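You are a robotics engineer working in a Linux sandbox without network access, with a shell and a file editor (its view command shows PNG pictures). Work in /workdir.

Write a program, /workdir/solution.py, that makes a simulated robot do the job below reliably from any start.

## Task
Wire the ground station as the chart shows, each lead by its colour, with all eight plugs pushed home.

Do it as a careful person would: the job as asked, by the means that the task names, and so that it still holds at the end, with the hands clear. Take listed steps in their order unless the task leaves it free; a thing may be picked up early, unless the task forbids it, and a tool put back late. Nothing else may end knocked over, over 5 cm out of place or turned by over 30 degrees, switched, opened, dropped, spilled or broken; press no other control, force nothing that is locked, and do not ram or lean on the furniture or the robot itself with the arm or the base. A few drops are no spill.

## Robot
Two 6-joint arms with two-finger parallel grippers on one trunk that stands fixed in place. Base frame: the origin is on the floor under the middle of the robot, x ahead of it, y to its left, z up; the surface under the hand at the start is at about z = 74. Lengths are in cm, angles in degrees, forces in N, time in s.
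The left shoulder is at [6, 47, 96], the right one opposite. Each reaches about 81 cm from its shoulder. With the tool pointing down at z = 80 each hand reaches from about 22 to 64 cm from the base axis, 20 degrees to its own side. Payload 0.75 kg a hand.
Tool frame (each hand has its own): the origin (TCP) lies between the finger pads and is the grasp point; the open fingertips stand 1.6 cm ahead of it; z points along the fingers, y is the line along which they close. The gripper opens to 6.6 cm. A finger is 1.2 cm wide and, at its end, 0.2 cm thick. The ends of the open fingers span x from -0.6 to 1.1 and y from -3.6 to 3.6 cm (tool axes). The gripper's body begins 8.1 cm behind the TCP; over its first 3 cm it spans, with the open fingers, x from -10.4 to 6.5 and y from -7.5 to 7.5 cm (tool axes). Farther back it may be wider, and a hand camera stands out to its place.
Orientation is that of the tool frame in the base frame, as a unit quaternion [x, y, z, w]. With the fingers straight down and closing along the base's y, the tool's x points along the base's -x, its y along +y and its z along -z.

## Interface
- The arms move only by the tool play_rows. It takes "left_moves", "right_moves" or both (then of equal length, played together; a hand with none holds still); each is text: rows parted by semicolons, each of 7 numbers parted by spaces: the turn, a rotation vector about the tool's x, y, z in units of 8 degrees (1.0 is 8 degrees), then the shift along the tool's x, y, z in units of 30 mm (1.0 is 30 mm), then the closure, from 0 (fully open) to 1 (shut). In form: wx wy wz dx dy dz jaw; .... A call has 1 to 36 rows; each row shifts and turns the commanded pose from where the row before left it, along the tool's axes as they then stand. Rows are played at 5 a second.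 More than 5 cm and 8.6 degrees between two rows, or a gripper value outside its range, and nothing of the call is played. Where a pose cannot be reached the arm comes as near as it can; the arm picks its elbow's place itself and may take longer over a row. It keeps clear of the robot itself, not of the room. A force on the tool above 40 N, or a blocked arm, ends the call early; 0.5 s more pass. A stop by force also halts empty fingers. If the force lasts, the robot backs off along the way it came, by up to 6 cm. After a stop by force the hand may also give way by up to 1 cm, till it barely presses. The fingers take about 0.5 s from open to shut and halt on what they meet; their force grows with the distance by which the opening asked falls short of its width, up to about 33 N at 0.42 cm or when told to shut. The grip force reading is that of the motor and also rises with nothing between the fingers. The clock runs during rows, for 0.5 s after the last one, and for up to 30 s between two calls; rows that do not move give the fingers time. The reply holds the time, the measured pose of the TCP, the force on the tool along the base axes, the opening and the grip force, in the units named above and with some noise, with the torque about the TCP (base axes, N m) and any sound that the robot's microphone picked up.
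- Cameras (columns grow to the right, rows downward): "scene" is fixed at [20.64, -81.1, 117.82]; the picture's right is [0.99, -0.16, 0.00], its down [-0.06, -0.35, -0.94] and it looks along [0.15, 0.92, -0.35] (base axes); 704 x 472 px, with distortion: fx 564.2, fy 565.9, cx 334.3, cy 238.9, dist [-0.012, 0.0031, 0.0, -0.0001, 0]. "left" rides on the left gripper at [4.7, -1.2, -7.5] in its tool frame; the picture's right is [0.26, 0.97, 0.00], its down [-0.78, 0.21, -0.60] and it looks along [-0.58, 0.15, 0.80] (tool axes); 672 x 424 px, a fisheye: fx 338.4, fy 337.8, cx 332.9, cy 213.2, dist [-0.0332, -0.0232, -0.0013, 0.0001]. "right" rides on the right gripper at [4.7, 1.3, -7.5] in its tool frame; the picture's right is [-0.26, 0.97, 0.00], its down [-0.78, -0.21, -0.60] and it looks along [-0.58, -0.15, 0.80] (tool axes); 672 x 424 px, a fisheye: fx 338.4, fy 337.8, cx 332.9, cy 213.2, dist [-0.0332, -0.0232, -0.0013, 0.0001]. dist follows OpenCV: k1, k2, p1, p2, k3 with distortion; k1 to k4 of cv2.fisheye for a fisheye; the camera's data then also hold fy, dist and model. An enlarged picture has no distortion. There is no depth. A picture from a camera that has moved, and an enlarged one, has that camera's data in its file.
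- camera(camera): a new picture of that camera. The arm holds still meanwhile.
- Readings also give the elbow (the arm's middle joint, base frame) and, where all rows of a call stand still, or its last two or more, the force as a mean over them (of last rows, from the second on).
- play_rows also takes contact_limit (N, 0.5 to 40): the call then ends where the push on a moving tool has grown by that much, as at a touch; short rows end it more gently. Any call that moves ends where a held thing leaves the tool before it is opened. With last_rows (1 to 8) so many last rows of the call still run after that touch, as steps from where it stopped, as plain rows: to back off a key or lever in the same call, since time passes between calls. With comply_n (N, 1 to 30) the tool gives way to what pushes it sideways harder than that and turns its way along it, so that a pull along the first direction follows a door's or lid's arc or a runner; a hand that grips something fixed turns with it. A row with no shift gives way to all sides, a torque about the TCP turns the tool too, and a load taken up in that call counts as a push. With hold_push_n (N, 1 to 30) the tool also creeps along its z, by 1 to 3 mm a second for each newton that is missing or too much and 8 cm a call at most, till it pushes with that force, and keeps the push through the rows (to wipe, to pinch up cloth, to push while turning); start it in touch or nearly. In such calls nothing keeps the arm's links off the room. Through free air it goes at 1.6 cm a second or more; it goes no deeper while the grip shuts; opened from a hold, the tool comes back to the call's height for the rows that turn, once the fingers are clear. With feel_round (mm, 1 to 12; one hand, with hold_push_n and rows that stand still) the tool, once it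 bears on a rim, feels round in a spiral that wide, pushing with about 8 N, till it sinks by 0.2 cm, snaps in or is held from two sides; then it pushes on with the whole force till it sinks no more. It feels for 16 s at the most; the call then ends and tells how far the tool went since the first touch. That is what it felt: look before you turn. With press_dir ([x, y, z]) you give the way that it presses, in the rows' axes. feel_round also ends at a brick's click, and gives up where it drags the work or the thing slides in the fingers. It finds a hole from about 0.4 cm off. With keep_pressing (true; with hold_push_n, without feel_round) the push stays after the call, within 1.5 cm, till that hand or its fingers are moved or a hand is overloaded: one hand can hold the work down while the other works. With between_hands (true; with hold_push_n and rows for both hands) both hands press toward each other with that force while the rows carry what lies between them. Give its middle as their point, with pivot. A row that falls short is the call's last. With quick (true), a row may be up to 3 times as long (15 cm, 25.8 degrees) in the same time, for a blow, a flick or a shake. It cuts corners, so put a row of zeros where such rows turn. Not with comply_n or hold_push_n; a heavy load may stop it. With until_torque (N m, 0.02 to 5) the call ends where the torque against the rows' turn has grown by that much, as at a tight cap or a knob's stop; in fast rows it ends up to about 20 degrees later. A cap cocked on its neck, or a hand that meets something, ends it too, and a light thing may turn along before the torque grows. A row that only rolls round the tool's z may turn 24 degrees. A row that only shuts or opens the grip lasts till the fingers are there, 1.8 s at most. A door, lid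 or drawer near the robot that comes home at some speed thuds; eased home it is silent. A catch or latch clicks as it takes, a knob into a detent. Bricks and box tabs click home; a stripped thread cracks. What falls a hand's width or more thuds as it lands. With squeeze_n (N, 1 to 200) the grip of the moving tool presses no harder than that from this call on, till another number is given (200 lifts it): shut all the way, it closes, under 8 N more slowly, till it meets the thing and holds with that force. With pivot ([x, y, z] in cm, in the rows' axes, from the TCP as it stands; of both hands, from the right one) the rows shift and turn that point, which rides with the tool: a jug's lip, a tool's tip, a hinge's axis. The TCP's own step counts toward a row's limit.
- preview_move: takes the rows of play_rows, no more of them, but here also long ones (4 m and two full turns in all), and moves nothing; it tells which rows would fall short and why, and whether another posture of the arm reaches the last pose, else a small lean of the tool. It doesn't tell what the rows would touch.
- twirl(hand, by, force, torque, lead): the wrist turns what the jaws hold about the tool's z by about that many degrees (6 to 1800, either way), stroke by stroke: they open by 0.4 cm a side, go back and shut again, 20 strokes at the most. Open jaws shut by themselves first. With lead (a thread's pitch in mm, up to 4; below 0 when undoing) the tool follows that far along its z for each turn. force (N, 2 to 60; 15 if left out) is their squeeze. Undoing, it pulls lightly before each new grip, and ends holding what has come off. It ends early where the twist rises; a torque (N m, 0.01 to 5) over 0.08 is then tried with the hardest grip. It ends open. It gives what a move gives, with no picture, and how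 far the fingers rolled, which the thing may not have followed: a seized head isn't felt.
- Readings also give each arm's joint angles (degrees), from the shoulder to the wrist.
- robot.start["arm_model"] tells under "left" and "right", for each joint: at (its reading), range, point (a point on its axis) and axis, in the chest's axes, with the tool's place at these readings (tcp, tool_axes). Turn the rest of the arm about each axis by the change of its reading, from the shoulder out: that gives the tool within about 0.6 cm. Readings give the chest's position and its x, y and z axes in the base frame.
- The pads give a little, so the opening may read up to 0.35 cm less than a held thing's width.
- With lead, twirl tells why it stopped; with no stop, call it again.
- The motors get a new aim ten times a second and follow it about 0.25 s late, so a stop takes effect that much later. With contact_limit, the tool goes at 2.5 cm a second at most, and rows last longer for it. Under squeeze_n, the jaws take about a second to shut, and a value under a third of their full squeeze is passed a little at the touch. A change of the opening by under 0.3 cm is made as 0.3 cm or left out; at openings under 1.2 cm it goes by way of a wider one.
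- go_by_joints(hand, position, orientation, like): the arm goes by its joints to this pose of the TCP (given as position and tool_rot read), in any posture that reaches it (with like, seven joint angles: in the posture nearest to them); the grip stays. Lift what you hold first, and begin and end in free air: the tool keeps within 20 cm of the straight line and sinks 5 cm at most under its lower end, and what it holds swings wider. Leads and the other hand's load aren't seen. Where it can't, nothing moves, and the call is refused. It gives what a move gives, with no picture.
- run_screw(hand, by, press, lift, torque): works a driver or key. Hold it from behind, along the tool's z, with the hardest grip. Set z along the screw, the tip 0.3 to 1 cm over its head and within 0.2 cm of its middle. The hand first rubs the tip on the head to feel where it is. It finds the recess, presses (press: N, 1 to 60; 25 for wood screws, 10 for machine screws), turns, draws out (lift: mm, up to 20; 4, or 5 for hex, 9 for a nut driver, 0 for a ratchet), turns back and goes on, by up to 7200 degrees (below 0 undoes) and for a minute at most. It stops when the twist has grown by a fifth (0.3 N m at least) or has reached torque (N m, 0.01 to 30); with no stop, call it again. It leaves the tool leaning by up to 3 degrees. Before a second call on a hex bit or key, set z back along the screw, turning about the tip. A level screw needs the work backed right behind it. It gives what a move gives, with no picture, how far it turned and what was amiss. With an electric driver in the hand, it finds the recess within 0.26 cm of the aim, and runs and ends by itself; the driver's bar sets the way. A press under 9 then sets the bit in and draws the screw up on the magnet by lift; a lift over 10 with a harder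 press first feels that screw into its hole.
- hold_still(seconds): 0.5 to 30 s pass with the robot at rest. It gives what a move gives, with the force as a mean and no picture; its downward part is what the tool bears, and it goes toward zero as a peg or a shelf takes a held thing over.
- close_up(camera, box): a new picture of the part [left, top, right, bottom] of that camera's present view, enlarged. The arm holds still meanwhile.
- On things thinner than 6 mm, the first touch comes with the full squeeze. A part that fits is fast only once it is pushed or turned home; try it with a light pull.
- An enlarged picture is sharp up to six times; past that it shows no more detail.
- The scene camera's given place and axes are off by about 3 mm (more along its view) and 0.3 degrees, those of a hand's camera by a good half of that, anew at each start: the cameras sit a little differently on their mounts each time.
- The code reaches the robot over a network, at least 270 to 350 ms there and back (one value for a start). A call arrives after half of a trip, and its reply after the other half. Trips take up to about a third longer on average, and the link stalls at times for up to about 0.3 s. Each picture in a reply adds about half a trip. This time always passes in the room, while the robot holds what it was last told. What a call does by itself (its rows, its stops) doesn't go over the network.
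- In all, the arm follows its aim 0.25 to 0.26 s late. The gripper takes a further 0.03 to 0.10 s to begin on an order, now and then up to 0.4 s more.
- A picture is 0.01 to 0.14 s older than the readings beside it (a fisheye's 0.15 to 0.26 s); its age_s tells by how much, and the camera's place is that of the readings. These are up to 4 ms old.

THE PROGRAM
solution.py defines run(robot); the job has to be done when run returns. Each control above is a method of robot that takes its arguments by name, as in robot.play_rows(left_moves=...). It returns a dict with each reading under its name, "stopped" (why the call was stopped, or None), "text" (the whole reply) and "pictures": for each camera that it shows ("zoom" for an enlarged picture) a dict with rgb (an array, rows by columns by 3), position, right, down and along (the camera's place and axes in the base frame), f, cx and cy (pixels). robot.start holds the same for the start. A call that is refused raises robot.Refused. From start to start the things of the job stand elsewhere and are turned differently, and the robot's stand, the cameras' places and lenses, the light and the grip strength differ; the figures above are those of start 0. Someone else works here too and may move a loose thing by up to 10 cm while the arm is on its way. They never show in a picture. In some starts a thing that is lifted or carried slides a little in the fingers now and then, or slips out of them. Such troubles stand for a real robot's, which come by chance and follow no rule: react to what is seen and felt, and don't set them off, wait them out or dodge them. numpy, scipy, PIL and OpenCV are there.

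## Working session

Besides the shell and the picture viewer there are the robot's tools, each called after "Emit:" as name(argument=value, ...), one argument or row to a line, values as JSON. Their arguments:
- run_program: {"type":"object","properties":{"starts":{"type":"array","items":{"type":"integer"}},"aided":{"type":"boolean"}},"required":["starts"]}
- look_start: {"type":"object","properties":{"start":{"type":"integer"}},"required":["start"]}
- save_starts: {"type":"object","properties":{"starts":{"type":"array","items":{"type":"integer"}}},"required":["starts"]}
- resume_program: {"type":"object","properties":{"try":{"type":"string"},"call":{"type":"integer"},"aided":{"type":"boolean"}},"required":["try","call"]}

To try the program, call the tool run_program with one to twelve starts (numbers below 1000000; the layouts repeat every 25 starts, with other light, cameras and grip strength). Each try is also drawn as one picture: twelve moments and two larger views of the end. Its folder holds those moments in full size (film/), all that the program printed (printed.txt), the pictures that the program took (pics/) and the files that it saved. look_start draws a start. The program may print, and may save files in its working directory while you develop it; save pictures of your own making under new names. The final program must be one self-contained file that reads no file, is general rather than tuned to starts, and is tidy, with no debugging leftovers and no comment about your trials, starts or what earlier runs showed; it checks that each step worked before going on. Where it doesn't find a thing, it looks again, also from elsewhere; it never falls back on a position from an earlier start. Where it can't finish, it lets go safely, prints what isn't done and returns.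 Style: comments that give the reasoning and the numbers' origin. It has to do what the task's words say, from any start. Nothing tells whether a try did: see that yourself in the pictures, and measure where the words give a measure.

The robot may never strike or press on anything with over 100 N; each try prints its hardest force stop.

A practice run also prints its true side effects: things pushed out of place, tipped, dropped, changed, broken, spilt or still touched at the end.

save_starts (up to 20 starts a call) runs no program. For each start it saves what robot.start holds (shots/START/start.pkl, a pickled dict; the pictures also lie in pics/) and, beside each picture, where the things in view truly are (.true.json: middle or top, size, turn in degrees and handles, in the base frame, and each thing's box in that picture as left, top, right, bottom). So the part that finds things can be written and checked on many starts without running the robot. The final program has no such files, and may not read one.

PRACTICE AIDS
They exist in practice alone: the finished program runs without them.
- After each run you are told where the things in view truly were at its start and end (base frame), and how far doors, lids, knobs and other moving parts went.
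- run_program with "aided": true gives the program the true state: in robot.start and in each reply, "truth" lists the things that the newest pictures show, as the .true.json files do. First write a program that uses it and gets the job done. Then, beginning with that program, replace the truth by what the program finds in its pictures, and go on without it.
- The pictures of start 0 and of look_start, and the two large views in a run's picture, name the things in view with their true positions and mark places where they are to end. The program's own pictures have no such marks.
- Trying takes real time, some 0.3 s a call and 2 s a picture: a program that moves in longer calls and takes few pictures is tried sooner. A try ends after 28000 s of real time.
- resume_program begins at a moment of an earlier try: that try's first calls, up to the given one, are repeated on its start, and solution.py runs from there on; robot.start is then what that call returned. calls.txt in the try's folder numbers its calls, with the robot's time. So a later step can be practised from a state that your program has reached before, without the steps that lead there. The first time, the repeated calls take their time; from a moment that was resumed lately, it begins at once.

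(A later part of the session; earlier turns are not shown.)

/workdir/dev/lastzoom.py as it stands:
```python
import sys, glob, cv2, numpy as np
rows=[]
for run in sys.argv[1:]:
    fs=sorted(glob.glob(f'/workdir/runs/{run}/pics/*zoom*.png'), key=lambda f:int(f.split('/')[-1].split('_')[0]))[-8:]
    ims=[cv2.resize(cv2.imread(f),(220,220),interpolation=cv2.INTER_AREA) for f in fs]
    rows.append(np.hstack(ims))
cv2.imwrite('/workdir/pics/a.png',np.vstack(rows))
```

Emit:
run_program(
  starts=[1200,1201,1202,1203,1204,1205,1206,1207,1208,1209,1210,1211],
)

```text
start 1200: the program ran to its end; ended at 637 s after 322 calls; force stops 0; side effects: none; picture: runs/042_start1200/film.png
truly, at the start (base frame, cm): power lead middle [30.9, -4.9, 74.3]; power plug middle [40.1, 2.8, 74.7], turned -68.0 degrees; power plug middle [42.8, -3.8, 74.7], turned -68.0 degrees; power lead middle [34.1, 20.7, 74.3]; power plug middle [45.6, 24.3, 74.7], turned -90.0 degrees; power plug middle [45.5, 17.1, 74.7], turned -90.0 degrees; video lead middle [34.8, -17.4, 74.3]; video plug middle [45.4, -11.1, 74.7], turned -76.0 degrees; video plug middle [47.1, -18.1, 74.7], turned -76.0 degrees; video lead middle [27.2, -22.3, 74.4]; video plug middle [39.5, -22.4, 74.7], turned -107.0 degrees; video plug middle [37.4, -29.3, 74.7], turned -107.0 degrees; propeller carton middle [42.0, 36.0, 74.9], turned -6.0 degrees; wiring chart middle [72.3, 5.7, 87.3], turned -84.0 degrees
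truly, at the end (base frame, cm): power lead middle [38.1, 8.0, 76.2]; power plug middle [49.3, 11.6, 78.4], turned -90.0 degrees; power plug middle [49.3, 4.2, 78.4], turned -90.0 degrees; power lead middle [41.0, 4.2, 77.4]; power plug middle [49.2, -8.5, 78.5], turned -91.0 degrees; power plug middle [49.3, 16.4, 78.4], turned -90.0 degrees; video lead middle [39.2, -11.3, 76.3]; video plug middle [49.5, -0.6, 78.4], turned -90.0 degrees; video plug middle [49.5, -22.2, 78.4], turned -90.0 degrees; video lead middle [38.2, -20.6, 76.3]; video plug middle [49.5, -14.6, 78.4], turned -90.0 degrees; video plug middle [49.5, -27.0, 78.4], turned -90.0 degrees; propeller carton middle [42.0, 36.0, 74.9], turned -6.0 degrees; brown pizza-style box right front ear middle [32.6, 46.4, 74.1], turned to -0.0 degrees (shut 90.0, open 0.0); brown pizza-style box right side middle [41.8, 46.4, 74.1], turned to 0.0 degrees (shut 90.0, open 0.0); brown pizza-style box wall top middle [30.0, 57.5, 74.1], turned to -0.0 degrees (shut 90.0, open 0.0)
truly, parts that move: brown pizza-style box right front ear turns from 90 (shut) to 0 (open) degrees: -0 at the start, -0 to -0 on the way, -0 at the end; brown pizza-style box right side turns from 90 (shut) to 0 (open) degrees: 0 at the start, 0 to 0 on the way, 0 at the end; brown pizza-style box wall top turns from 90 (shut) to 0 (open) degrees: -0 at the start, -0 to -0 on the way, -0 at the end; brown pizza-style box right back ear turns from 90 (shut) to 0 (open) degrees: 0 at the start, 0 to 0 on the way, 0 at the end

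start 1201: the program ran to its end; ended at 688 s after 350 calls; force stops 0; side effects: none; picture: runs/042_start1201/film.png
truly, at the start (base frame, cm): power lead middle [27.8, 9.8, 74.3]; power plug middle [39.7, 8.0, 74.7], turned -116.0 degrees; power plug middle [36.5, 1.6, 74.7], turned -116.0 degrees; power lead middle [26.9, 21.7, 74.3]; power plug middle [38.9, 22.3, 74.7], turned -105.0 degrees; power plug middle [37.1, 15.4, 74.7], turned -105.0 degrees; video lead middle [27.1, -4.3, 74.3]; video plug middle [39.3, -3.6, 74.7], turned -104.0 degrees; video plug middle [37.5, -10.6, 74.7], turned -104.0 degrees; video lead middle [29.2, -27.5, 74.3]; video plug middle [38.1, -19.1, 74.7], turned -64.0 degrees; video plug middle [41.3, -25.5, 74.7], turned -64.0 degrees
truly, at the end (base frame, cm): power lead middle [33.0, 12.9, 76.3]; power plug middle [44.3, 16.6, 78.4], turned -90.0 degrees; power plug middle [44.2, 9.2, 78.4], turned -90.0 degrees; power lead middle [34.9, 8.9, 76.4]; power plug middle [44.2, 21.4, 78.5], turned -90.0 degrees; power plug middle [44.2, -3.6, 78.5], turned -90.0 degrees; video lead middle [36.2, -6.3, 77.0]; video plug middle [44.5, -17.2, 78.4], turned -90.0 degrees; video plug middle [44.5, 4.4, 78.4], turned -90.0 degrees; video lead middle [33.2, -15.6, 76.2]; video plug middle [44.5, -9.6, 78.4], turned -90.0 degrees; video plug middle [44.5, -22.0, 78.4], turned -90.0 degrees; propeller carton middle [37.0, 41.0, 74.9], turned -6.0 degrees; brown pizza-style box right front ear middle [27.6, 51.4, 74.1], turned to -0.0 degrees (shut 90.0, open 0.0); brown pizza-style box right side middle [36.8, 51.4, 74.1], turned to 0.0 degrees (shut 90.0, open 0.0); brown pizza-style box right back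 ear middle [45.9, 51.5, 74.1], turned to 0.0 degrees (shut 90.0, open 0.0)
truly, parts that move: brown pizza-style box right side turns from 90 (shut) to 0 (open) degrees: 0 at the start, 0 to 0 on the way, 0 at the end; brown pizza-style box right front ear turns from 90 (shut) to 0 (open) degrees: -0 at the start, -0 to -0 on the way, -0 at the end; brown pizza-style box right back ear turns from 90 (shut) to 0 (open) degrees: 0 at the start, 0 to 0 on the way, 0 at the end; brown pizza-style box front wall turns from 90 (shut) to 0 (open) degrees: -0 at the start, -0 to -0 on the way, -0 at the end

start 1202: the program ran to its end; ended at 1061 s after 538 calls; force stops 0; side effects: none; picture: runs/042_start1202/film.png
truly, at the start (base frame, cm): power lead middle [32.1, 6.3, 74.3]; power plug middle [43.8, 3.6, 74.7], turned -120.0 degrees; power plug middle [40.1, -2.7, 74.7], turned -121.0 degrees; power lead middle [33.7, 14.7, 74.4]; power plug middle [45.3, 17.3, 74.7], turned -91.0 degrees; power plug middle [45.1, 11.0, 74.7], turned -94.0 degrees; video lead middle [29.0, -12.9, 74.3]; video plug middle [39.8, -7.2, 74.7], turned -79.0 degrees; video plug middle [41.2, -14.3, 74.7], turned -79.0 degrees; video lead middle [31.9, -21.1, 74.3]; video plug middle [43.7, -17.7, 74.7], turned -92.0 degrees; video plug middle [43.5, -24.9, 74.7], turned -92.0 degrees; propeller carton middle [42.0, 36.0, 74.9], turned -6.0 degrees; brown pizza-style box right front ear middle [32.6, 46.4, 74.1], turned to -0.0 degrees (shut 90.0, open 0.0)
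truly, at the end (base frame, cm): power lead middle [38.1, 7.8, 77.8]; power plug middle [49.3, 4.2, 78.4], turned 140.0 degrees; power plug middle [49.3, 11.6, 78.4], turned 4.0 degrees; power lead middle [39.8, 3.9, 76.7]; power plug middle [49.2, 16.4, 78.5], turned -90.0 degrees; power plug middle [49.3, -8.6, 78.4], turned -90.0 degrees; video lead middle [39.2, -11.4, 76.4]; video plug middle [49.5, -0.6, 78.4], turned -90.0 degrees; video plug middle [49.5, -22.2, 78.4], turned -90.0 degrees; video lead middle [38.2, -21.0, 76.2]; video plug middle [49.5, -14.6, 78.4], turned -90.0 degrees; video plug middle [49.5, -27.0, 78.4], turned -90.0 degrees; brown pizza-style box front wall middle [32.8, 57.5, 74.1], turned to -0.0 degrees (shut 90.0, open 0.0); brown pizza-style box wall top middle [30.0, 57.5, 74.1], turned to -0.0 degrees (shut 90.0, open 0.0); brown pizza-style box inner wall middle [27.3, 57.5, 74.1], turned to -0.0 degrees (shut 90.0, open 0.0); brown pizza-style box middle [41.8, 57.5, 74.1], turned -90.0 degrees
truly, parts that move: brown pizza-style box right front ear turns from 90 (shut) to 0 (open) degrees: -0 at the start, -0 to -0 on the way, -0 at the end; brown pizza-style box right side turns from 90 (shut) to 0 (open) degrees: 0 at the start, 0 to 0 on the way, 0 at the end; brown pizza-style box wall top turns from 90 (shut) to 0 (open) degrees: -0 at the start, -0 to -0 on the way, -0 at the end; brown pizza-style box right back ear turns from 90 (shut) to 0 (open) degrees: 0 at the start, 0 to 0 on the way, 0 at the end; brown pizza-style box front wall turns from 90 (shut) to 0 (open) degrees: -0 at the start, -0 to -0 on the way, -0 at the end; brown pizza-style box inner wall turns from 90 (shut) to 0 (open) degrees: -0 at the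 start, -0 to -0 on the way, -0 at the end

start 1203: the program ran to its end; ended at 613 s after 324 calls; force stops 0; side effects: none; picture: runs/042_start1203/film.png
truly, at the start (base frame, cm): power lead middle [33.6, -3.8, 74.3]; power plug middle [43.4, 3.1, 74.7], turned -72.0 degrees; power plug middle [45.6, -3.7, 74.7], turned -72.0 degrees; power lead middle [27.8, 18.2, 74.3]; power plug middle [39.4, 15.0, 74.7], turned -123.0 degrees; power plug middle [35.5, 9.0, 74.7], turned -123.0 degrees; video lead middle [32.4, -13.9, 74.3]; video plug middle [43.7, -9.1, 74.7], turned -84.0 degrees; video plug middle [44.4, -16.3, 74.7], turned -84.0 degrees; video lead middle [25.9, -22.0, 74.3]; video plug middle [38.2, -21.4, 74.7], turned -104.0 degrees; video plug middle [36.4, -28.4, 74.7], turned -104.0 degrees; propeller carton middle [42.0, 36.0, 74.9], turned -6.0 degrees
truly, at the end (base frame, cm): power lead middle [38.1, 7.5, 76.1]; power plug middle [49.3, 11.6, 78.4], turned -90.0 degrees; power plug middle [49.2, 4.2, 78.3], turned -88.0 degrees; power lead middle [39.8, 4.1, 76.6]; power plug middle [49.2, 16.4, 78.4], turned -90.0 degrees; power plug middle [49.3, -8.6, 78.4], turned -90.0 degrees; video lead middle [41.2, -11.4, 77.0]; video plug middle [49.5, -22.2, 78.4], turned -90.0 degrees; video plug middle [49.5, -0.6, 78.4], turned -89.0 degrees; video lead middle [38.2, -21.0, 76.2]; video plug middle [49.5, -14.6, 78.4], turned -90.0 degrees; video plug middle [49.5, -27.0, 78.4], turned -90.0 degrees; propeller carton middle [42.0, 36.0, 74.9], turned -6.0 degrees; brown pizza-style box right front ear middle [32.6, 46.4, 74.1], turned to -0.0 degrees (shut 90.0, open 0.0); brown pizza-style box right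 side middle [41.8, 46.4, 74.1], turned to 0.0 degrees (shut 90.0, open 0.0); brown pizza-style box wall top middle [30.0, 57.5, 74.1], turned to -0.0 degrees (shut 90.0, open 0.0)
truly, parts that move: brown pizza-style box right front ear turns from 90 (shut) to 0 (open) degrees: -0 at the start, -0 to -0 on the way, -0 at the end; brown pizza-style box right side turns from 90 (shut) to 0 (open) degrees: 0 at the start, 0 to 0 on the way, 0 at the end; brown pizza-style box wall top turns from 90 (shut) to 0 (open) degrees: -0 at the start, -0 to -0 on the way, -0 at the end; brown pizza-style box right back ear turns from 90 (shut) to 0 (open) degrees: 0 at the start, 0 to 0 on the way, 0 at the end

start 1204: the program ran to its end; ended at 680 s after 345 calls; force stops 0; side effects: none; picture: runs/042_start1204/film.png
truly, at the start (base frame, cm): power lead middle [30.5, 2.9, 74.3]; power plug middle [42.5, 3.3, 74.7], turned -105.0 degrees; power plug middle [40.6, -3.7, 74.7], turned -106.0 degrees; power lead middle [35.5, 13.4, 74.3]; power plug middle [45.0, 20.9, 74.7], turned -69.0 degrees; power plug middle [47.5, 14.1, 74.7], turned -69.0 degrees; video lead middle [29.2, -7.1, 74.3]; video plug middle [41.1, -9.8, 74.7], turned -120.0 degrees; video plug middle [37.6, -16.0, 74.7], turned -120.0 degrees; video lead middle [32.5, -21.4, 74.3]; video plug middle [44.6, -23.5, 74.7], turned -117.0 degrees; video plug middle [41.3, -29.9, 74.7], turned -117.0 degrees; propeller carton middle [42.0, 36.0, 74.9], turned -6.0 degrees
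truly, at the end (base frame, cm): power lead middle [38.1, 7.4, 76.2]; power plug middle [49.3, 11.6, 78.4], turned -90.0 degrees; power plug middle [49.3, 4.2, 78.4], turned -90.0 degrees; power lead middle [39.6, 4.0, 77.0]; power plug middle [49.3, 16.4, 78.4], turned -91.0 degrees; power plug middle [49.3, -8.6, 78.4], turned -90.0 degrees; video lead middle [41.1, -11.3, 77.0]; video plug middle [49.5, -22.2, 78.4], turned -90.0 degrees; video plug middle [49.5, -0.6, 78.4], turned -89.0 degrees; video lead middle [38.2, -20.6, 76.2]; video plug middle [49.5, -14.6, 78.4], turned -90.0 degrees; video plug middle [49.5, -27.0, 78.4], turned -90.0 degrees; brown pizza-style box wall top middle [30.0, 57.5, 74.1], turned to -0.0 degrees (shut 90.0, open 0.0); brown pizza-style box front wall middle [32.8, 57.5, 74.1], turned to -0.0 degrees (shut 90.0, open 0.0); brown pizza-style box inner wall middle [27.3, 57.5, 74.1], turned to -0.0 degrees (shut 90.0, open 0.0); brown pizza-style box right back ear middle [50.9, 46.5, 74.1], turned to 0.0 degrees (shut 90.0, open 0.0)
truly, parts that move: brown pizza-style box right front ear turns from 90 (shut) to 0 (open) degrees: -0 at the start, -0 to -0 on the way, -0 at the end; brown pizza-style box right side turns from 90 (shut) to 0 (open) degrees: 0 at the start, 0 to 0 on the way, 0 at the end; brown pizza-style box wall top turns from 90 (shut) to 0 (open) degrees: -0 at the start, -0 to -0 on the way, -0 at the end; brown pizza-style box right back ear turns from 90 (shut) to 0 (open) degrees: 0 at the start, 0 to 0 on the way, 0 at the end; brown pizza-style box right lid wing turns from 90 (shut) to 0 (open) degrees: 0 at the start, 0 to 0 on the way, 0 at the end; brown pizza-style box front wall turns from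 90 (shut) to 0 (open) degrees: -0 at the start, -0 to -0 on the way, -0 at the end; brown pizza-style box inner wall turns from 90 (shut) to 0 (open) degrees: -0 at the start, -0 to -0 on the way, -0 at the end

start 1205: the program ran to its end; ended at 903 s after 461 calls; force stops 0; side effects: none; picture: runs/042_start1205/film.png
truly, at the start (base frame, cm): power lead middle [35.9, 3.4, 74.3]; power plug middle [47.7, 5.5, 74.7], turned -97.0 degrees; power plug middle [46.8, -1.6, 74.7], turned -97.0 degrees; power lead middle [26.5, 14.6, 74.3]; power plug middle [38.5, 15.6, 74.7], turned -102.0 degrees; power plug middle [37.0, 8.6, 74.7], turned -102.0 degrees; video lead middle [28.2, -2.0, 74.4]; video plug middle [39.4, 2.8, 74.7], turned -84.0 degrees; video plug middle [40.2, -4.4, 74.7], turned -84.0 degrees; video lead middle [29.5, -15.0, 74.3]; video plug middle [41.0, -19.3, 74.7], turned -127.0 degrees; video plug middle [36.6, -25.0, 74.7], turned -127.0 degrees; propeller carton middle [42.0, 36.0, 74.9], turned -6.0 degrees; brown pizza-style box right front ear middle [32.6, 46.4, 74.1], turned to -0.0 degrees (shut 90.0, open 0.0)
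truly, at the end (base frame, cm): power lead middle [44.7, 2.0, 78.6]; power plug middle [49.3, 11.6, 78.4], turned -90.0 degrees; power plug middle [49.3, 4.2, 78.4], turned -118.0 degrees; power lead middle [39.8, 4.0, 76.4]; power plug middle [49.3, 16.4, 78.4], turned -90.0 degrees; power plug middle [49.2, -8.6, 78.5], turned -90.0 degrees; video lead middle [39.1, -11.2, 76.4]; video plug middle [49.5, -0.6, 78.4], turned -90.0 degrees; video plug middle [49.5, -22.2, 78.4], turned -91.0 degrees; video lead middle [38.2, -20.9, 76.2]; video plug middle [49.5, -14.6, 78.4], turned -90.0 degrees; video plug middle [49.5, -27.0, 78.4], turned -90.0 degrees; propeller carton middle [42.0, 36.0, 74.9], turned -6.0 degrees; brown pizza-style box right front ear middle [32.6, 46.4, 74.1], turned to -0.0 degrees (shut 90.0, open 0.0); brown pizza-style box right side middle [41.8, 46.4, 74.1], turned to 0.0 degrees (shut 90.0, open 0.0); brown pizza-style box wall top middle [30.0, 57.5, 74.1], turned to -0.0 degrees (shut 90.0, open 0.0)
truly, parts that move: brown pizza-style box right front ear turns from 90 (shut) to 0 (open) degrees: -0 at the start, -0 to -0 on the way, -0 at the end; brown pizza-style box right side turns from 90 (shut) to 0 (open) degrees: 0 at the start, 0 to 0 on the way, 0 at the end; brown pizza-style box wall top turns from 90 (shut) to 0 (open) degrees: -0 at the start, -0 to -0 on the way, -0 at the end; brown pizza-style box right back ear turns from 90 (shut) to 0 (open) degrees: 0 at the start, 0 to 0 on the way, 0 at the end

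start 1206: the program ran to its end; ended at 725 s after 367 calls; force stops 0; side effects: none; picture: runs/042_start1206/film.png
truly, at the start (base frame, cm): power lead middle [39.7, 15.1, 74.3]; power plug middle [50.7, 20.2, 74.7], turned -80.0 degrees; power plug middle [51.5, 13.1, 74.7], turned -83.0 degrees; power lead middle [30.9, 23.2, 74.3]; power plug middle [42.6, 20.7, 74.7], turned -119.0 degrees; power plug middle [39.0, 14.4, 74.8], turned -120.0 degrees; video lead middle [31.2, 8.1, 74.3]; video plug middle [43.5, 7.4, 74.7], turned -109.0 degrees; video plug middle [40.9, 0.7, 74.7], turned -111.0 degrees; video lead middle [29.9, -15.8, 74.3]; video plug middle [42.1, -16.5, 74.7], turned -110.0 degrees; video plug middle [39.6, -23.2, 74.7], turned -110.0 degrees; propeller carton middle [47.0, 41.0, 74.9], turned -6.0 degrees; brown pizza-style box right front ear middle [37.6, 51.4, 74.1], turned to -0.0 degrees (shut 90.0, open 0.0); brown pizza-style box right side middle [46.8, 51.4, 74.1], turned to 0.0 degrees (shut 90.0, open 0.0); brown pizza-style box right back ear middle [55.9, 51.5, 74.1], turned to 0.0 degrees (shut 90.0, open 0.0)
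truly, at the end (base frame, cm): power lead middle [43.1, 12.7, 76.3]; power plug middle [54.3, 16.6, 78.4], turned -90.0 degrees; power plug middle [54.3, 9.2, 78.4], turned -90.0 degrees; power lead middle [44.7, 8.8, 77.0]; power plug middle [54.2, 21.4, 78.4], turned -91.0 degrees; power plug middle [54.3, -3.6, 78.4], turned -91.0 degrees; video lead middle [44.1, -6.4, 76.5]; video plug middle [54.5, 4.4, 78.4], turned -89.0 degrees; video plug middle [54.5, -17.2, 78.4], turned -90.0 degrees; video lead middle [43.2, -15.6, 76.2]; video plug middle [54.5, -9.6, 78.4], turned -90.0 degrees; video plug middle [54.5, -22.0, 78.4], turned -90.0 degrees; propeller carton middle [47.0, 41.0, 74.9], turned -6.0 degrees; brown pizza-style box right front ear middle [37.6, 51.4, 74.1], turned to -0.0 degrees (shut 90.0, open 0.0); brown pizza-style box right side middle [46.8, 51.4, 74.1], turned to 0.0 degrees (shut 90.0, open 0.0); brown pizza-style box inner wall middle [32.3, 62.5, 74.1], turned to -0.0 degrees (shut 90.0, open 0.0)
truly, parts that move: brown pizza-style box right front ear turns from 90 (shut) to 0 (open) degrees: -0 at the start, -0 to -0 on the way, -0 at the end; brown pizza-style box right side turns from 90 (shut) to 0 (open) degrees: 0 at the start, 0 to 0 on the way, 0 at the end; brown pizza-style box right back ear turns from 90 (shut) to 0 (open) degrees: 0 at the start, 0 to 0 on the way, 0 at the end; brown pizza-style box inner wall turns from 90 (shut) to 0 (open) degrees: -0 at the start, -0 to -0 on the way, -0 at the end; brown pizza-style box right lid wing turns from 90 (shut) to 0 (open) degrees: 0 at the start, 0 to 0 on the way, 0 at the end

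start 1207: the program ran to its end; ended at 1105 s after 536 calls; force stops 0; side effects: none; picture: runs/042_start1207/film.png
truly, at the start (base frame, cm): power lead middle [36.3, -13.4, 74.4]; power plug middle [45.8, -6.1, 74.7], turned -68.0 degrees; power plug middle [47.6, -11.2, 74.7], turned -61.0 degrees; power lead middle [34.5, 7.5, 74.3]; power plug middle [46.4, 5.1, 74.7], turned -118.0 degrees; power plug middle [42.9, -1.2, 74.7], turned -119.0 degrees; video lead middle [39.0, -19.5, 74.4]; video plug middle [52.0, -19.7, 74.7], turned -102.0 degrees; video plug middle [48.2, -26.2, 74.7], turned -102.0 degrees; video lead middle [31.2, -39.4, 74.3]; video plug middle [39.8, -30.7, 74.7], turned -62.0 degrees; video plug middle [43.2, -37.0, 74.7], turned -62.0 degrees; propeller carton middle [47.0, 26.0, 74.9], turned -6.0 degrees; brown pizza-style box right front ear middle [37.6, 36.4, 74.1], turned to -0.0 degrees (shut 90.0, open 0.0); brown pizza-style box right side middle [46.8, 36.4, 74.1], turned to 0.0 degrees (shut 90.0, open 0.0)
truly, at the end (base frame, cm): power lead middle [44.1, -5.8, 76.4]; power plug middle [54.3, 1.6, 78.4], turned -90.0 degrees; power plug middle [54.3, -5.8, 78.4], turned -90.0 degrees; power lead middle [44.7, -6.1, 76.6]; power plug middle [54.3, 6.4, 78.4], turned -90.0 degrees; power plug middle [54.3, -18.6, 78.4], turned -90.0 degrees; video lead middle [44.2, -21.5, 76.3]; video plug middle [54.5, -10.6, 78.4], turned -90.0 degrees; video plug middle [54.5, -32.2, 78.4], turned -90.0 degrees; video lead middle [43.2, -31.2, 76.2]; video plug middle [54.5, -24.6, 78.4], turned -90.0 degrees; video plug middle [54.5, -37.0, 78.4], turned -90.0 degrees; brown pizza-style box right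 front ear middle [37.6, 36.4, 74.1], turned to -0.0 degrees (shut 90.0, open 0.0); brown pizza-style box inner wall middle [32.3, 47.5, 74.1], turned to -0.0 degrees (shut 90.0, open 0.0); brown pizza-style box wall top middle [35.0, 47.5, 74.1], turned to -0.0 degrees (shut 90.0, open 0.0); brown pizza-style box front wall middle [37.8, 47.5, 74.1], turned to -0.0 degrees (shut 90.0, open 0.0)
truly, parts that move: brown pizza-style box right front ear turns from 90 (shut) to 0 (open) degrees: -0 at the start, -0 to -0 on the way, -0 at the end; brown pizza-style box right side turns from 90 (shut) to 0 (open) degrees: 0 at the start, 0 to 0 on the way, 0 at the end; brown pizza-style box inner wall turns from 90 (shut) to 0 (open) degrees: -0 at the start, -0 to -0 on the way, -0 at the end; brown pizza-style box wall top turns from 90 (shut) to 0 (open) degrees: -0 at the start, -0 to -0 on the way, -0 at the end; brown pizza-style box front wall turns from 90 (shut) to 0 (open) degrees: -0 at the start, -0 to -0 on the way, -0 at the end; brown pizza-style box right back ear turns from 90 (shut) to 0 (open) degrees: 0 at the start, 0 to 0 on the way, 0 at the end; brown pizza-style box right lid wing turns from 90 (shut) to 0 (open) degrees: 0 at the start, 0 to 0 on the way, 0 at the end

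start 1208: the program ran to its end; ended at 660 s after 342 calls; force stops 0; side effects: none; picture: runs/042_start1208/film.png
truly, at the start (base frame, cm): power lead middle [29.2, -2.9, 74.3]; power plug middle [38.4, 4.8, 74.7], turned -67.0 degrees; power plug middle [41.2, -1.8, 74.7], turned -67.0 degrees; power lead middle [31.0, 12.0, 74.3]; power plug middle [39.1, 20.9, 74.7], turned -60.0 degrees; power plug middle [42.7, 14.7, 74.7], turned -60.0 degrees; video lead middle [28.3, -13.8, 74.3]; video plug middle [38.1, -6.4, 74.7], turned -70.0 degrees; video plug middle [40.5, -13.2, 74.7], turned -70.0 degrees; video lead middle [26.1, -26.3, 74.3]; video plug middle [37.9, -23.3, 74.7], turned -93.0 degrees; video plug middle [37.6, -30.5, 74.7], turned -93.0 degrees; propeller carton middle [37.0, 36.0, 74.9], turned -6.0 degrees
truly, at the end (base frame, cm): power lead middle [33.1, 7.4, 76.2]; power plug middle [44.3, 11.6, 78.4], turned -90.0 degrees; power plug middle [44.3, 4.2, 78.4], turned -90.0 degrees; power lead middle [34.6, 3.9, 77.1]; power plug middle [44.2, 16.4, 78.5], turned -90.0 degrees; power plug middle [44.3, -8.6, 78.4], turned -90.0 degrees; video lead middle [34.2, -11.4, 76.6]; video plug middle [44.5, -22.2, 78.4], turned 90.0 degrees; video plug middle [44.5, -0.6, 78.4], turned 90.0 degrees; video lead middle [33.2, -20.7, 76.3]; video plug middle [44.5, -14.6, 78.4], turned -90.0 degrees; video plug middle [44.5, -27.0, 78.4], turned -90.0 degrees; propeller carton middle [37.0, 36.0, 74.9], turned -6.0 degrees; brown pizza-style box right front ear middle [27.6, 46.4, 74.1], turned to -0.0 degrees (shut 90.0, open 0.0); brown pizza-style box right side middle [36.8, 46.4, 74.1], turned to 0.0 degrees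 (shut 90.0, open 0.0); brown pizza-style box right back ear middle [45.9, 46.5, 74.1], turned to 0.0 degrees (shut 90.0, open 0.0)
truly, parts that move: brown pizza-style box right front ear turns from 90 (shut) to 0 (open) degrees: -0 at the start, -0 to -0 on the way, -0 at the end; brown pizza-style box right side turns from 90 (shut) to 0 (open) degrees: 0 at the start, 0 to 0 on the way, 0 at the end; brown pizza-style box right back ear turns from 90 (shut) to 0 (open) degrees: 0 at the start, 0 to 0 on the way, 0 at the end; brown pizza-style box front wall turns from 90 (shut) to 0 (open) degrees: -0 at the start, -0 to -0 on the way, -0 at the end; brown pizza-style box right lid wing turns from 90 (shut) to 0 (open) degrees: 0 at the start, 0 to 0 on the way, 0 at the end

start 1209: the program ran to its end; ended at 550 s after 305 calls; force stops 0; side effects: none; picture: runs/042_start1209/film.png
truly, at the start (base frame, cm): power lead middle [28.8, -6.8, 74.3]; power plug middle [40.0, -2.5, 74.7], turned -86.0 degrees; power plug middle [40.5, -9.7, 74.7], turned -86.0 degrees; power lead middle [27.9, -4.0, 74.4]; power plug middle [38.8, 1.0, 74.7], turned -83.0 degrees; power plug middle [39.8, -6.1, 74.7], turned -83.0 degrees; video lead middle [28.6, -25.5, 74.3]; video plug middle [39.4, -20.2, 74.7], turned -76.0 degrees; video plug middle [40.9, -26.6, 74.7], turned -80.0 degrees; video lead middle [29.0, -38.1, 74.3]; video plug middle [40.5, -35.3, 74.7], turned -89.0 degrees; video plug middle [40.9, -40.6, 74.7], turned -90.0 degrees; propeller carton middle [42.0, 26.0, 74.9], turned -6.0 degrees; brown pizza-style box right front ear middle [32.6, 36.4, 74.1], turned to -0.0 degrees (shut 90.0, open 0.0); brown pizza-style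 box right side middle [41.8, 36.4, 74.1], turned to 0.0 degrees (shut 90.0, open 0.0); brown pizza-style box right back ear middle [50.9, 36.5, 74.1], turned to 0.0 degrees (shut 90.0, open 0.0)
truly, at the end (base frame, cm): power lead middle [38.1, -1.6, 76.2]; power plug middle [49.3, 1.6, 78.4], turned -90.0 degrees; power plug middle [49.3, -5.8, 78.4], turned -91.0 degrees; power lead middle [39.7, -6.0, 76.7]; power plug middle [49.3, 6.4, 78.4], turned -89.0 degrees; power plug middle [49.2, -18.6, 78.5], turned -90.0 degrees; video lead middle [41.2, -21.3, 76.9]; video plug middle [49.5, -32.2, 78.4], turned -90.0 degrees; video plug middle [49.5, -10.6, 78.4], turned -90.0 degrees; video lead middle [38.2, -30.6, 76.3]; video plug middle [49.5, -24.6, 78.4], turned -90.0 degrees; video plug middle [49.5, -37.0, 78.4], turned -90.0 degrees; brown pizza-style box right front ear middle [32.6, 36.4, 74.1], turned to -0.0 degrees (shut 90.0, open 0.0); brown pizza-style box right side middle [41.8, 36.4, 74.1], turned to 0.0 degrees (shut 90.0, open 0.0); brown pizza-style box front wall middle [32.8, 47.5, 74.1], turned to -0.0 degrees (shut 90.0, open 0.0); propeller carton middle [42.0, 26.0, 74.9], turned -6.0 degrees
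truly, parts that move: brown pizza-style box right front ear turns from 90 (shut) to 0 (open) degrees: -0 at the start, -0 to -0 on the way, -0 at the end; brown pizza-style box right side turns from 90 (shut) to 0 (open) degrees: 0 at the start, 0 to 0 on the way, 0 at the end; brown pizza-style box right back ear turns from 90 (shut) to 0 (open) degrees: 0 at the start, 0 to 0 on the way, 0 at the end; brown pizza-style box wall top turns from 90 (shut) to 0 (open) degrees: -0 at the start, -0 to -0 on the way, -0 at the end; brown pizza-style box inner wall turns from 90 (shut) to 0 (open) degrees: -0 at the start, -0 to -0 on the way, -0 at the end; brown pizza-style box front wall turns from 90 (shut) to 0 (open) degrees: -0 at the start, -0 to -0 on the way, -0 at the end; brown pizza-style box right lid wing turns from 90 (shut) to 0 (open) degrees: 0 at the start, 0 to 0 on the way, 0 at the end

start 1210: the program ran to its end; ended at 725 s after 378 calls; force stops 3, the hardest at 40 N; side effects: none; picture: runs/042_start1210/film.png
truly, at the start (base frame, cm): power lead middle [35.2, 5.8, 74.5]; power plug middle [46.9, 3.8, 74.7], turned -118.0 degrees; power plug middle [43.9, -2.5, 74.7], turned -120.0 degrees; power lead middle [33.4, 12.8, 74.3]; power plug middle [43.7, 19.2, 74.7], turned -75.0 degrees; power plug middle [45.5, 12.2, 74.7], turned -76.0 degrees; video lead middle [28.3, -15.4, 74.3]; video plug middle [38.5, -8.7, 74.7], turned -74.0 degrees; video plug middle [40.5, -15.7, 74.7], turned -74.0 degrees; video lead middle [31.3, -28.9, 74.3]; video plug middle [41.3, -21.7, 74.7], turned -71.0 degrees; video plug middle [43.6, -28.5, 74.7], turned -71.0 degrees; propeller carton middle [42.0, 36.0, 74.9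], turned -6.0 degrees
truly, at the end (base frame, cm): power lead middle [38.0, 8.0, 76.8]; power plug middle [49.3, 11.6, 78.4], turned -102.0 degrees; power plug middle [49.3, 4.2, 78.4], turned -90.0 degrees; power lead middle [39.7, 3.9, 76.5]; power plug middle [49.2, 16.3, 78.4], turned -88.0 degrees; power plug middle [49.2, -8.6, 78.5], turned -89.0 degrees; video lead middle [40.0, -12.1, 77.6]; video plug middle [49.5, -22.2, 78.4], turned -97.0 degrees; video plug middle [49.5, -0.6, 78.4], turned -89.0 degrees; video lead middle [38.2, -20.9, 76.2]; video plug middle [49.5, -14.6, 78.4], turned -90.0 degrees; video plug middle [49.5, -27.0, 78.4], turned -90.0 degrees; propeller carton middle [42.0, 36.0, 74.9], turned -6.0 degrees; brown pizza-style box right side middle [41.8, 46.4, 74.1], turned to 0.0 degrees (shut 90.0, open 0.0); brown pizza-style box right back ear middle [50.9, 46.5, 74.1], turned to 0.0 degrees (shut 90.0, open 0.0); brown pizza-style box middle [41.8, 57.5, 74.1], turned -90.0 degrees
truly, parts that move: brown pizza-style box right front ear turns from 90 (shut) to 0 (open) degrees: -0 at the start, -0 to -0 on the way, -0 at the end; brown pizza-style box right side turns from 90 (shut) to 0 (open) degrees: 0 at the start, 0 to 0 on the way, 0 at the end; brown pizza-style box wall top turns from 90 (shut) to 0 (open) degrees: -0 at the start, -0 to -0 on the way, -0 at the end; brown pizza-style box right back ear turns from 90 (shut) to 0 (open) degrees: 0 at the start, 0 to 0 on the way, 0 at the end; brown pizza-style box right lid wing turns from 90 (shut) to 0 (open) degrees: 0 at the start, 0 to 0 on the way, 0 at the end; brown pizza-style box front wall turns from 90 (shut) to 0 (open) degrees: -0 at the start, -0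 to -0 on the way, -0 at the end

start 1211: the program ran to its end; ended at 784 s after 400 calls; force stops 0; side effects: none; picture: runs/042_start1211/film.png
truly, at the start (base frame, cm): power lead middle [29.4, 9.3, 74.3]; power plug middle [41.2, 7.3, 74.7], turned -117.0 degrees; power plug middle [38.0, 0.8, 74.7], turned -117.0 degrees; power lead middle [35.7, 19.6, 74.3]; power plug middle [47.8, 18.6, 74.7], turned -112.0 degrees; power plug middle [45.0, 11.9, 74.7], turned -112.0 degrees; video lead middle [29.6, -5.2, 74.3]; video plug middle [41.8, -6.5, 74.7], turned -113.0 degrees; video plug middle [39.0, -13.1, 74.7], turned -113.0 degrees; video lead middle [35.5, -16.3, 74.3]; video plug middle [47.5, -20.0, 74.7], turned -130.0 degrees; video plug middle [42.9, -25.6, 74.7], turned -130.0 degrees; propeller carton middle [42.0, 36.0, 74.9], turned -6.0 degrees; wiring chart middle [71.6, 3.7, 87.3], turned -92.0 degrees
truly, at the end (base frame, cm): power lead middle [38.1, 7.5, 76.3]; power plug middle [49.3, 11.6, 78.4], turned -90.0 degrees; power plug middle [49.3, 4.2, 78.4], turned -90.0 degrees; power lead middle [39.8, 3.9, 76.4]; power plug middle [49.2, 16.4, 78.5], turned -90.0 degrees; power plug middle [49.2, -8.6, 78.4], turned -90.0 degrees; video lead middle [41.8, -11.8, 77.1]; video plug middle [49.5, -22.2, 78.4], turned -90.0 degrees; video plug middle [49.5, -0.6, 78.4], turned -90.0 degrees; video lead middle [38.3, -21.7, 76.1]; video plug middle [49.5, -14.6, 78.4], turned -90.0 degrees; video plug middle [49.5, -27.0, 78.4], turned -90.0 degrees; propeller carton middle [42.0, 36.0, 74.9], turned -6.0 degrees; brown pizza-style box right lid wing middle [59.7, 47.5, 74.1], turned to 0.0 degrees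 (shut 90.0, open 0.0); brown pizza-style box lid middle [59.5, 57.5, 74.1], turned to -0.0 degrees (shut 90.0, open 0.0); motor arm middle [45.0, -72.5, 76.0], turned 90.0 degrees
truly, parts that move: brown pizza-style box right front ear turns from 90 (shut) to 0 (open) degrees: -0 at the start, -0 to -0 on the way, -0 at the end; brown pizza-style box right side turns from 90 (shut) to 0 (open) degrees: 0 at the start, 0 to 0 on the way, 0 at the end; brown pizza-style box wall top turns from 90 (shut) to 0 (open) degrees: -0 at the start, -0 to -0 on the way, -0 at the end; brown pizza-style box right back ear turns from 90 (shut) to 0 (open) degrees: 0 at the start, 0 to 0 on the way, 0 at the end; brown pizza-style box right lid wing turns from 90 (shut) to 0 (open) degrees: 0 at the start, 0 to 0 on the way, 0 at the end; brown pizza-style box back wall turns from 90 (shut) to 0 (open) degrees: -0 at the start, -0 to -0 on the way, -0 at the end; brown pizza-style box lid turns from 90 (shut) to 0 (open) degrees: -0 at the start, -0 to -0 on the way, -0 at the end
```

```bash
cd /workdir; wc -c runs/042_*/printed.txt | tail -n 13 | awk '{printf "%s ", $1}'; echo; python dev/lastzoom.py 042_start1202 042_start1205 042_start1207 042_start1210; md5sum solution.py
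```

```text
0 0 0 0 0 0 0 0 0 0 0 0 0 
0d0e20fee46d43e8686aa124664cbd42  solution.py
```

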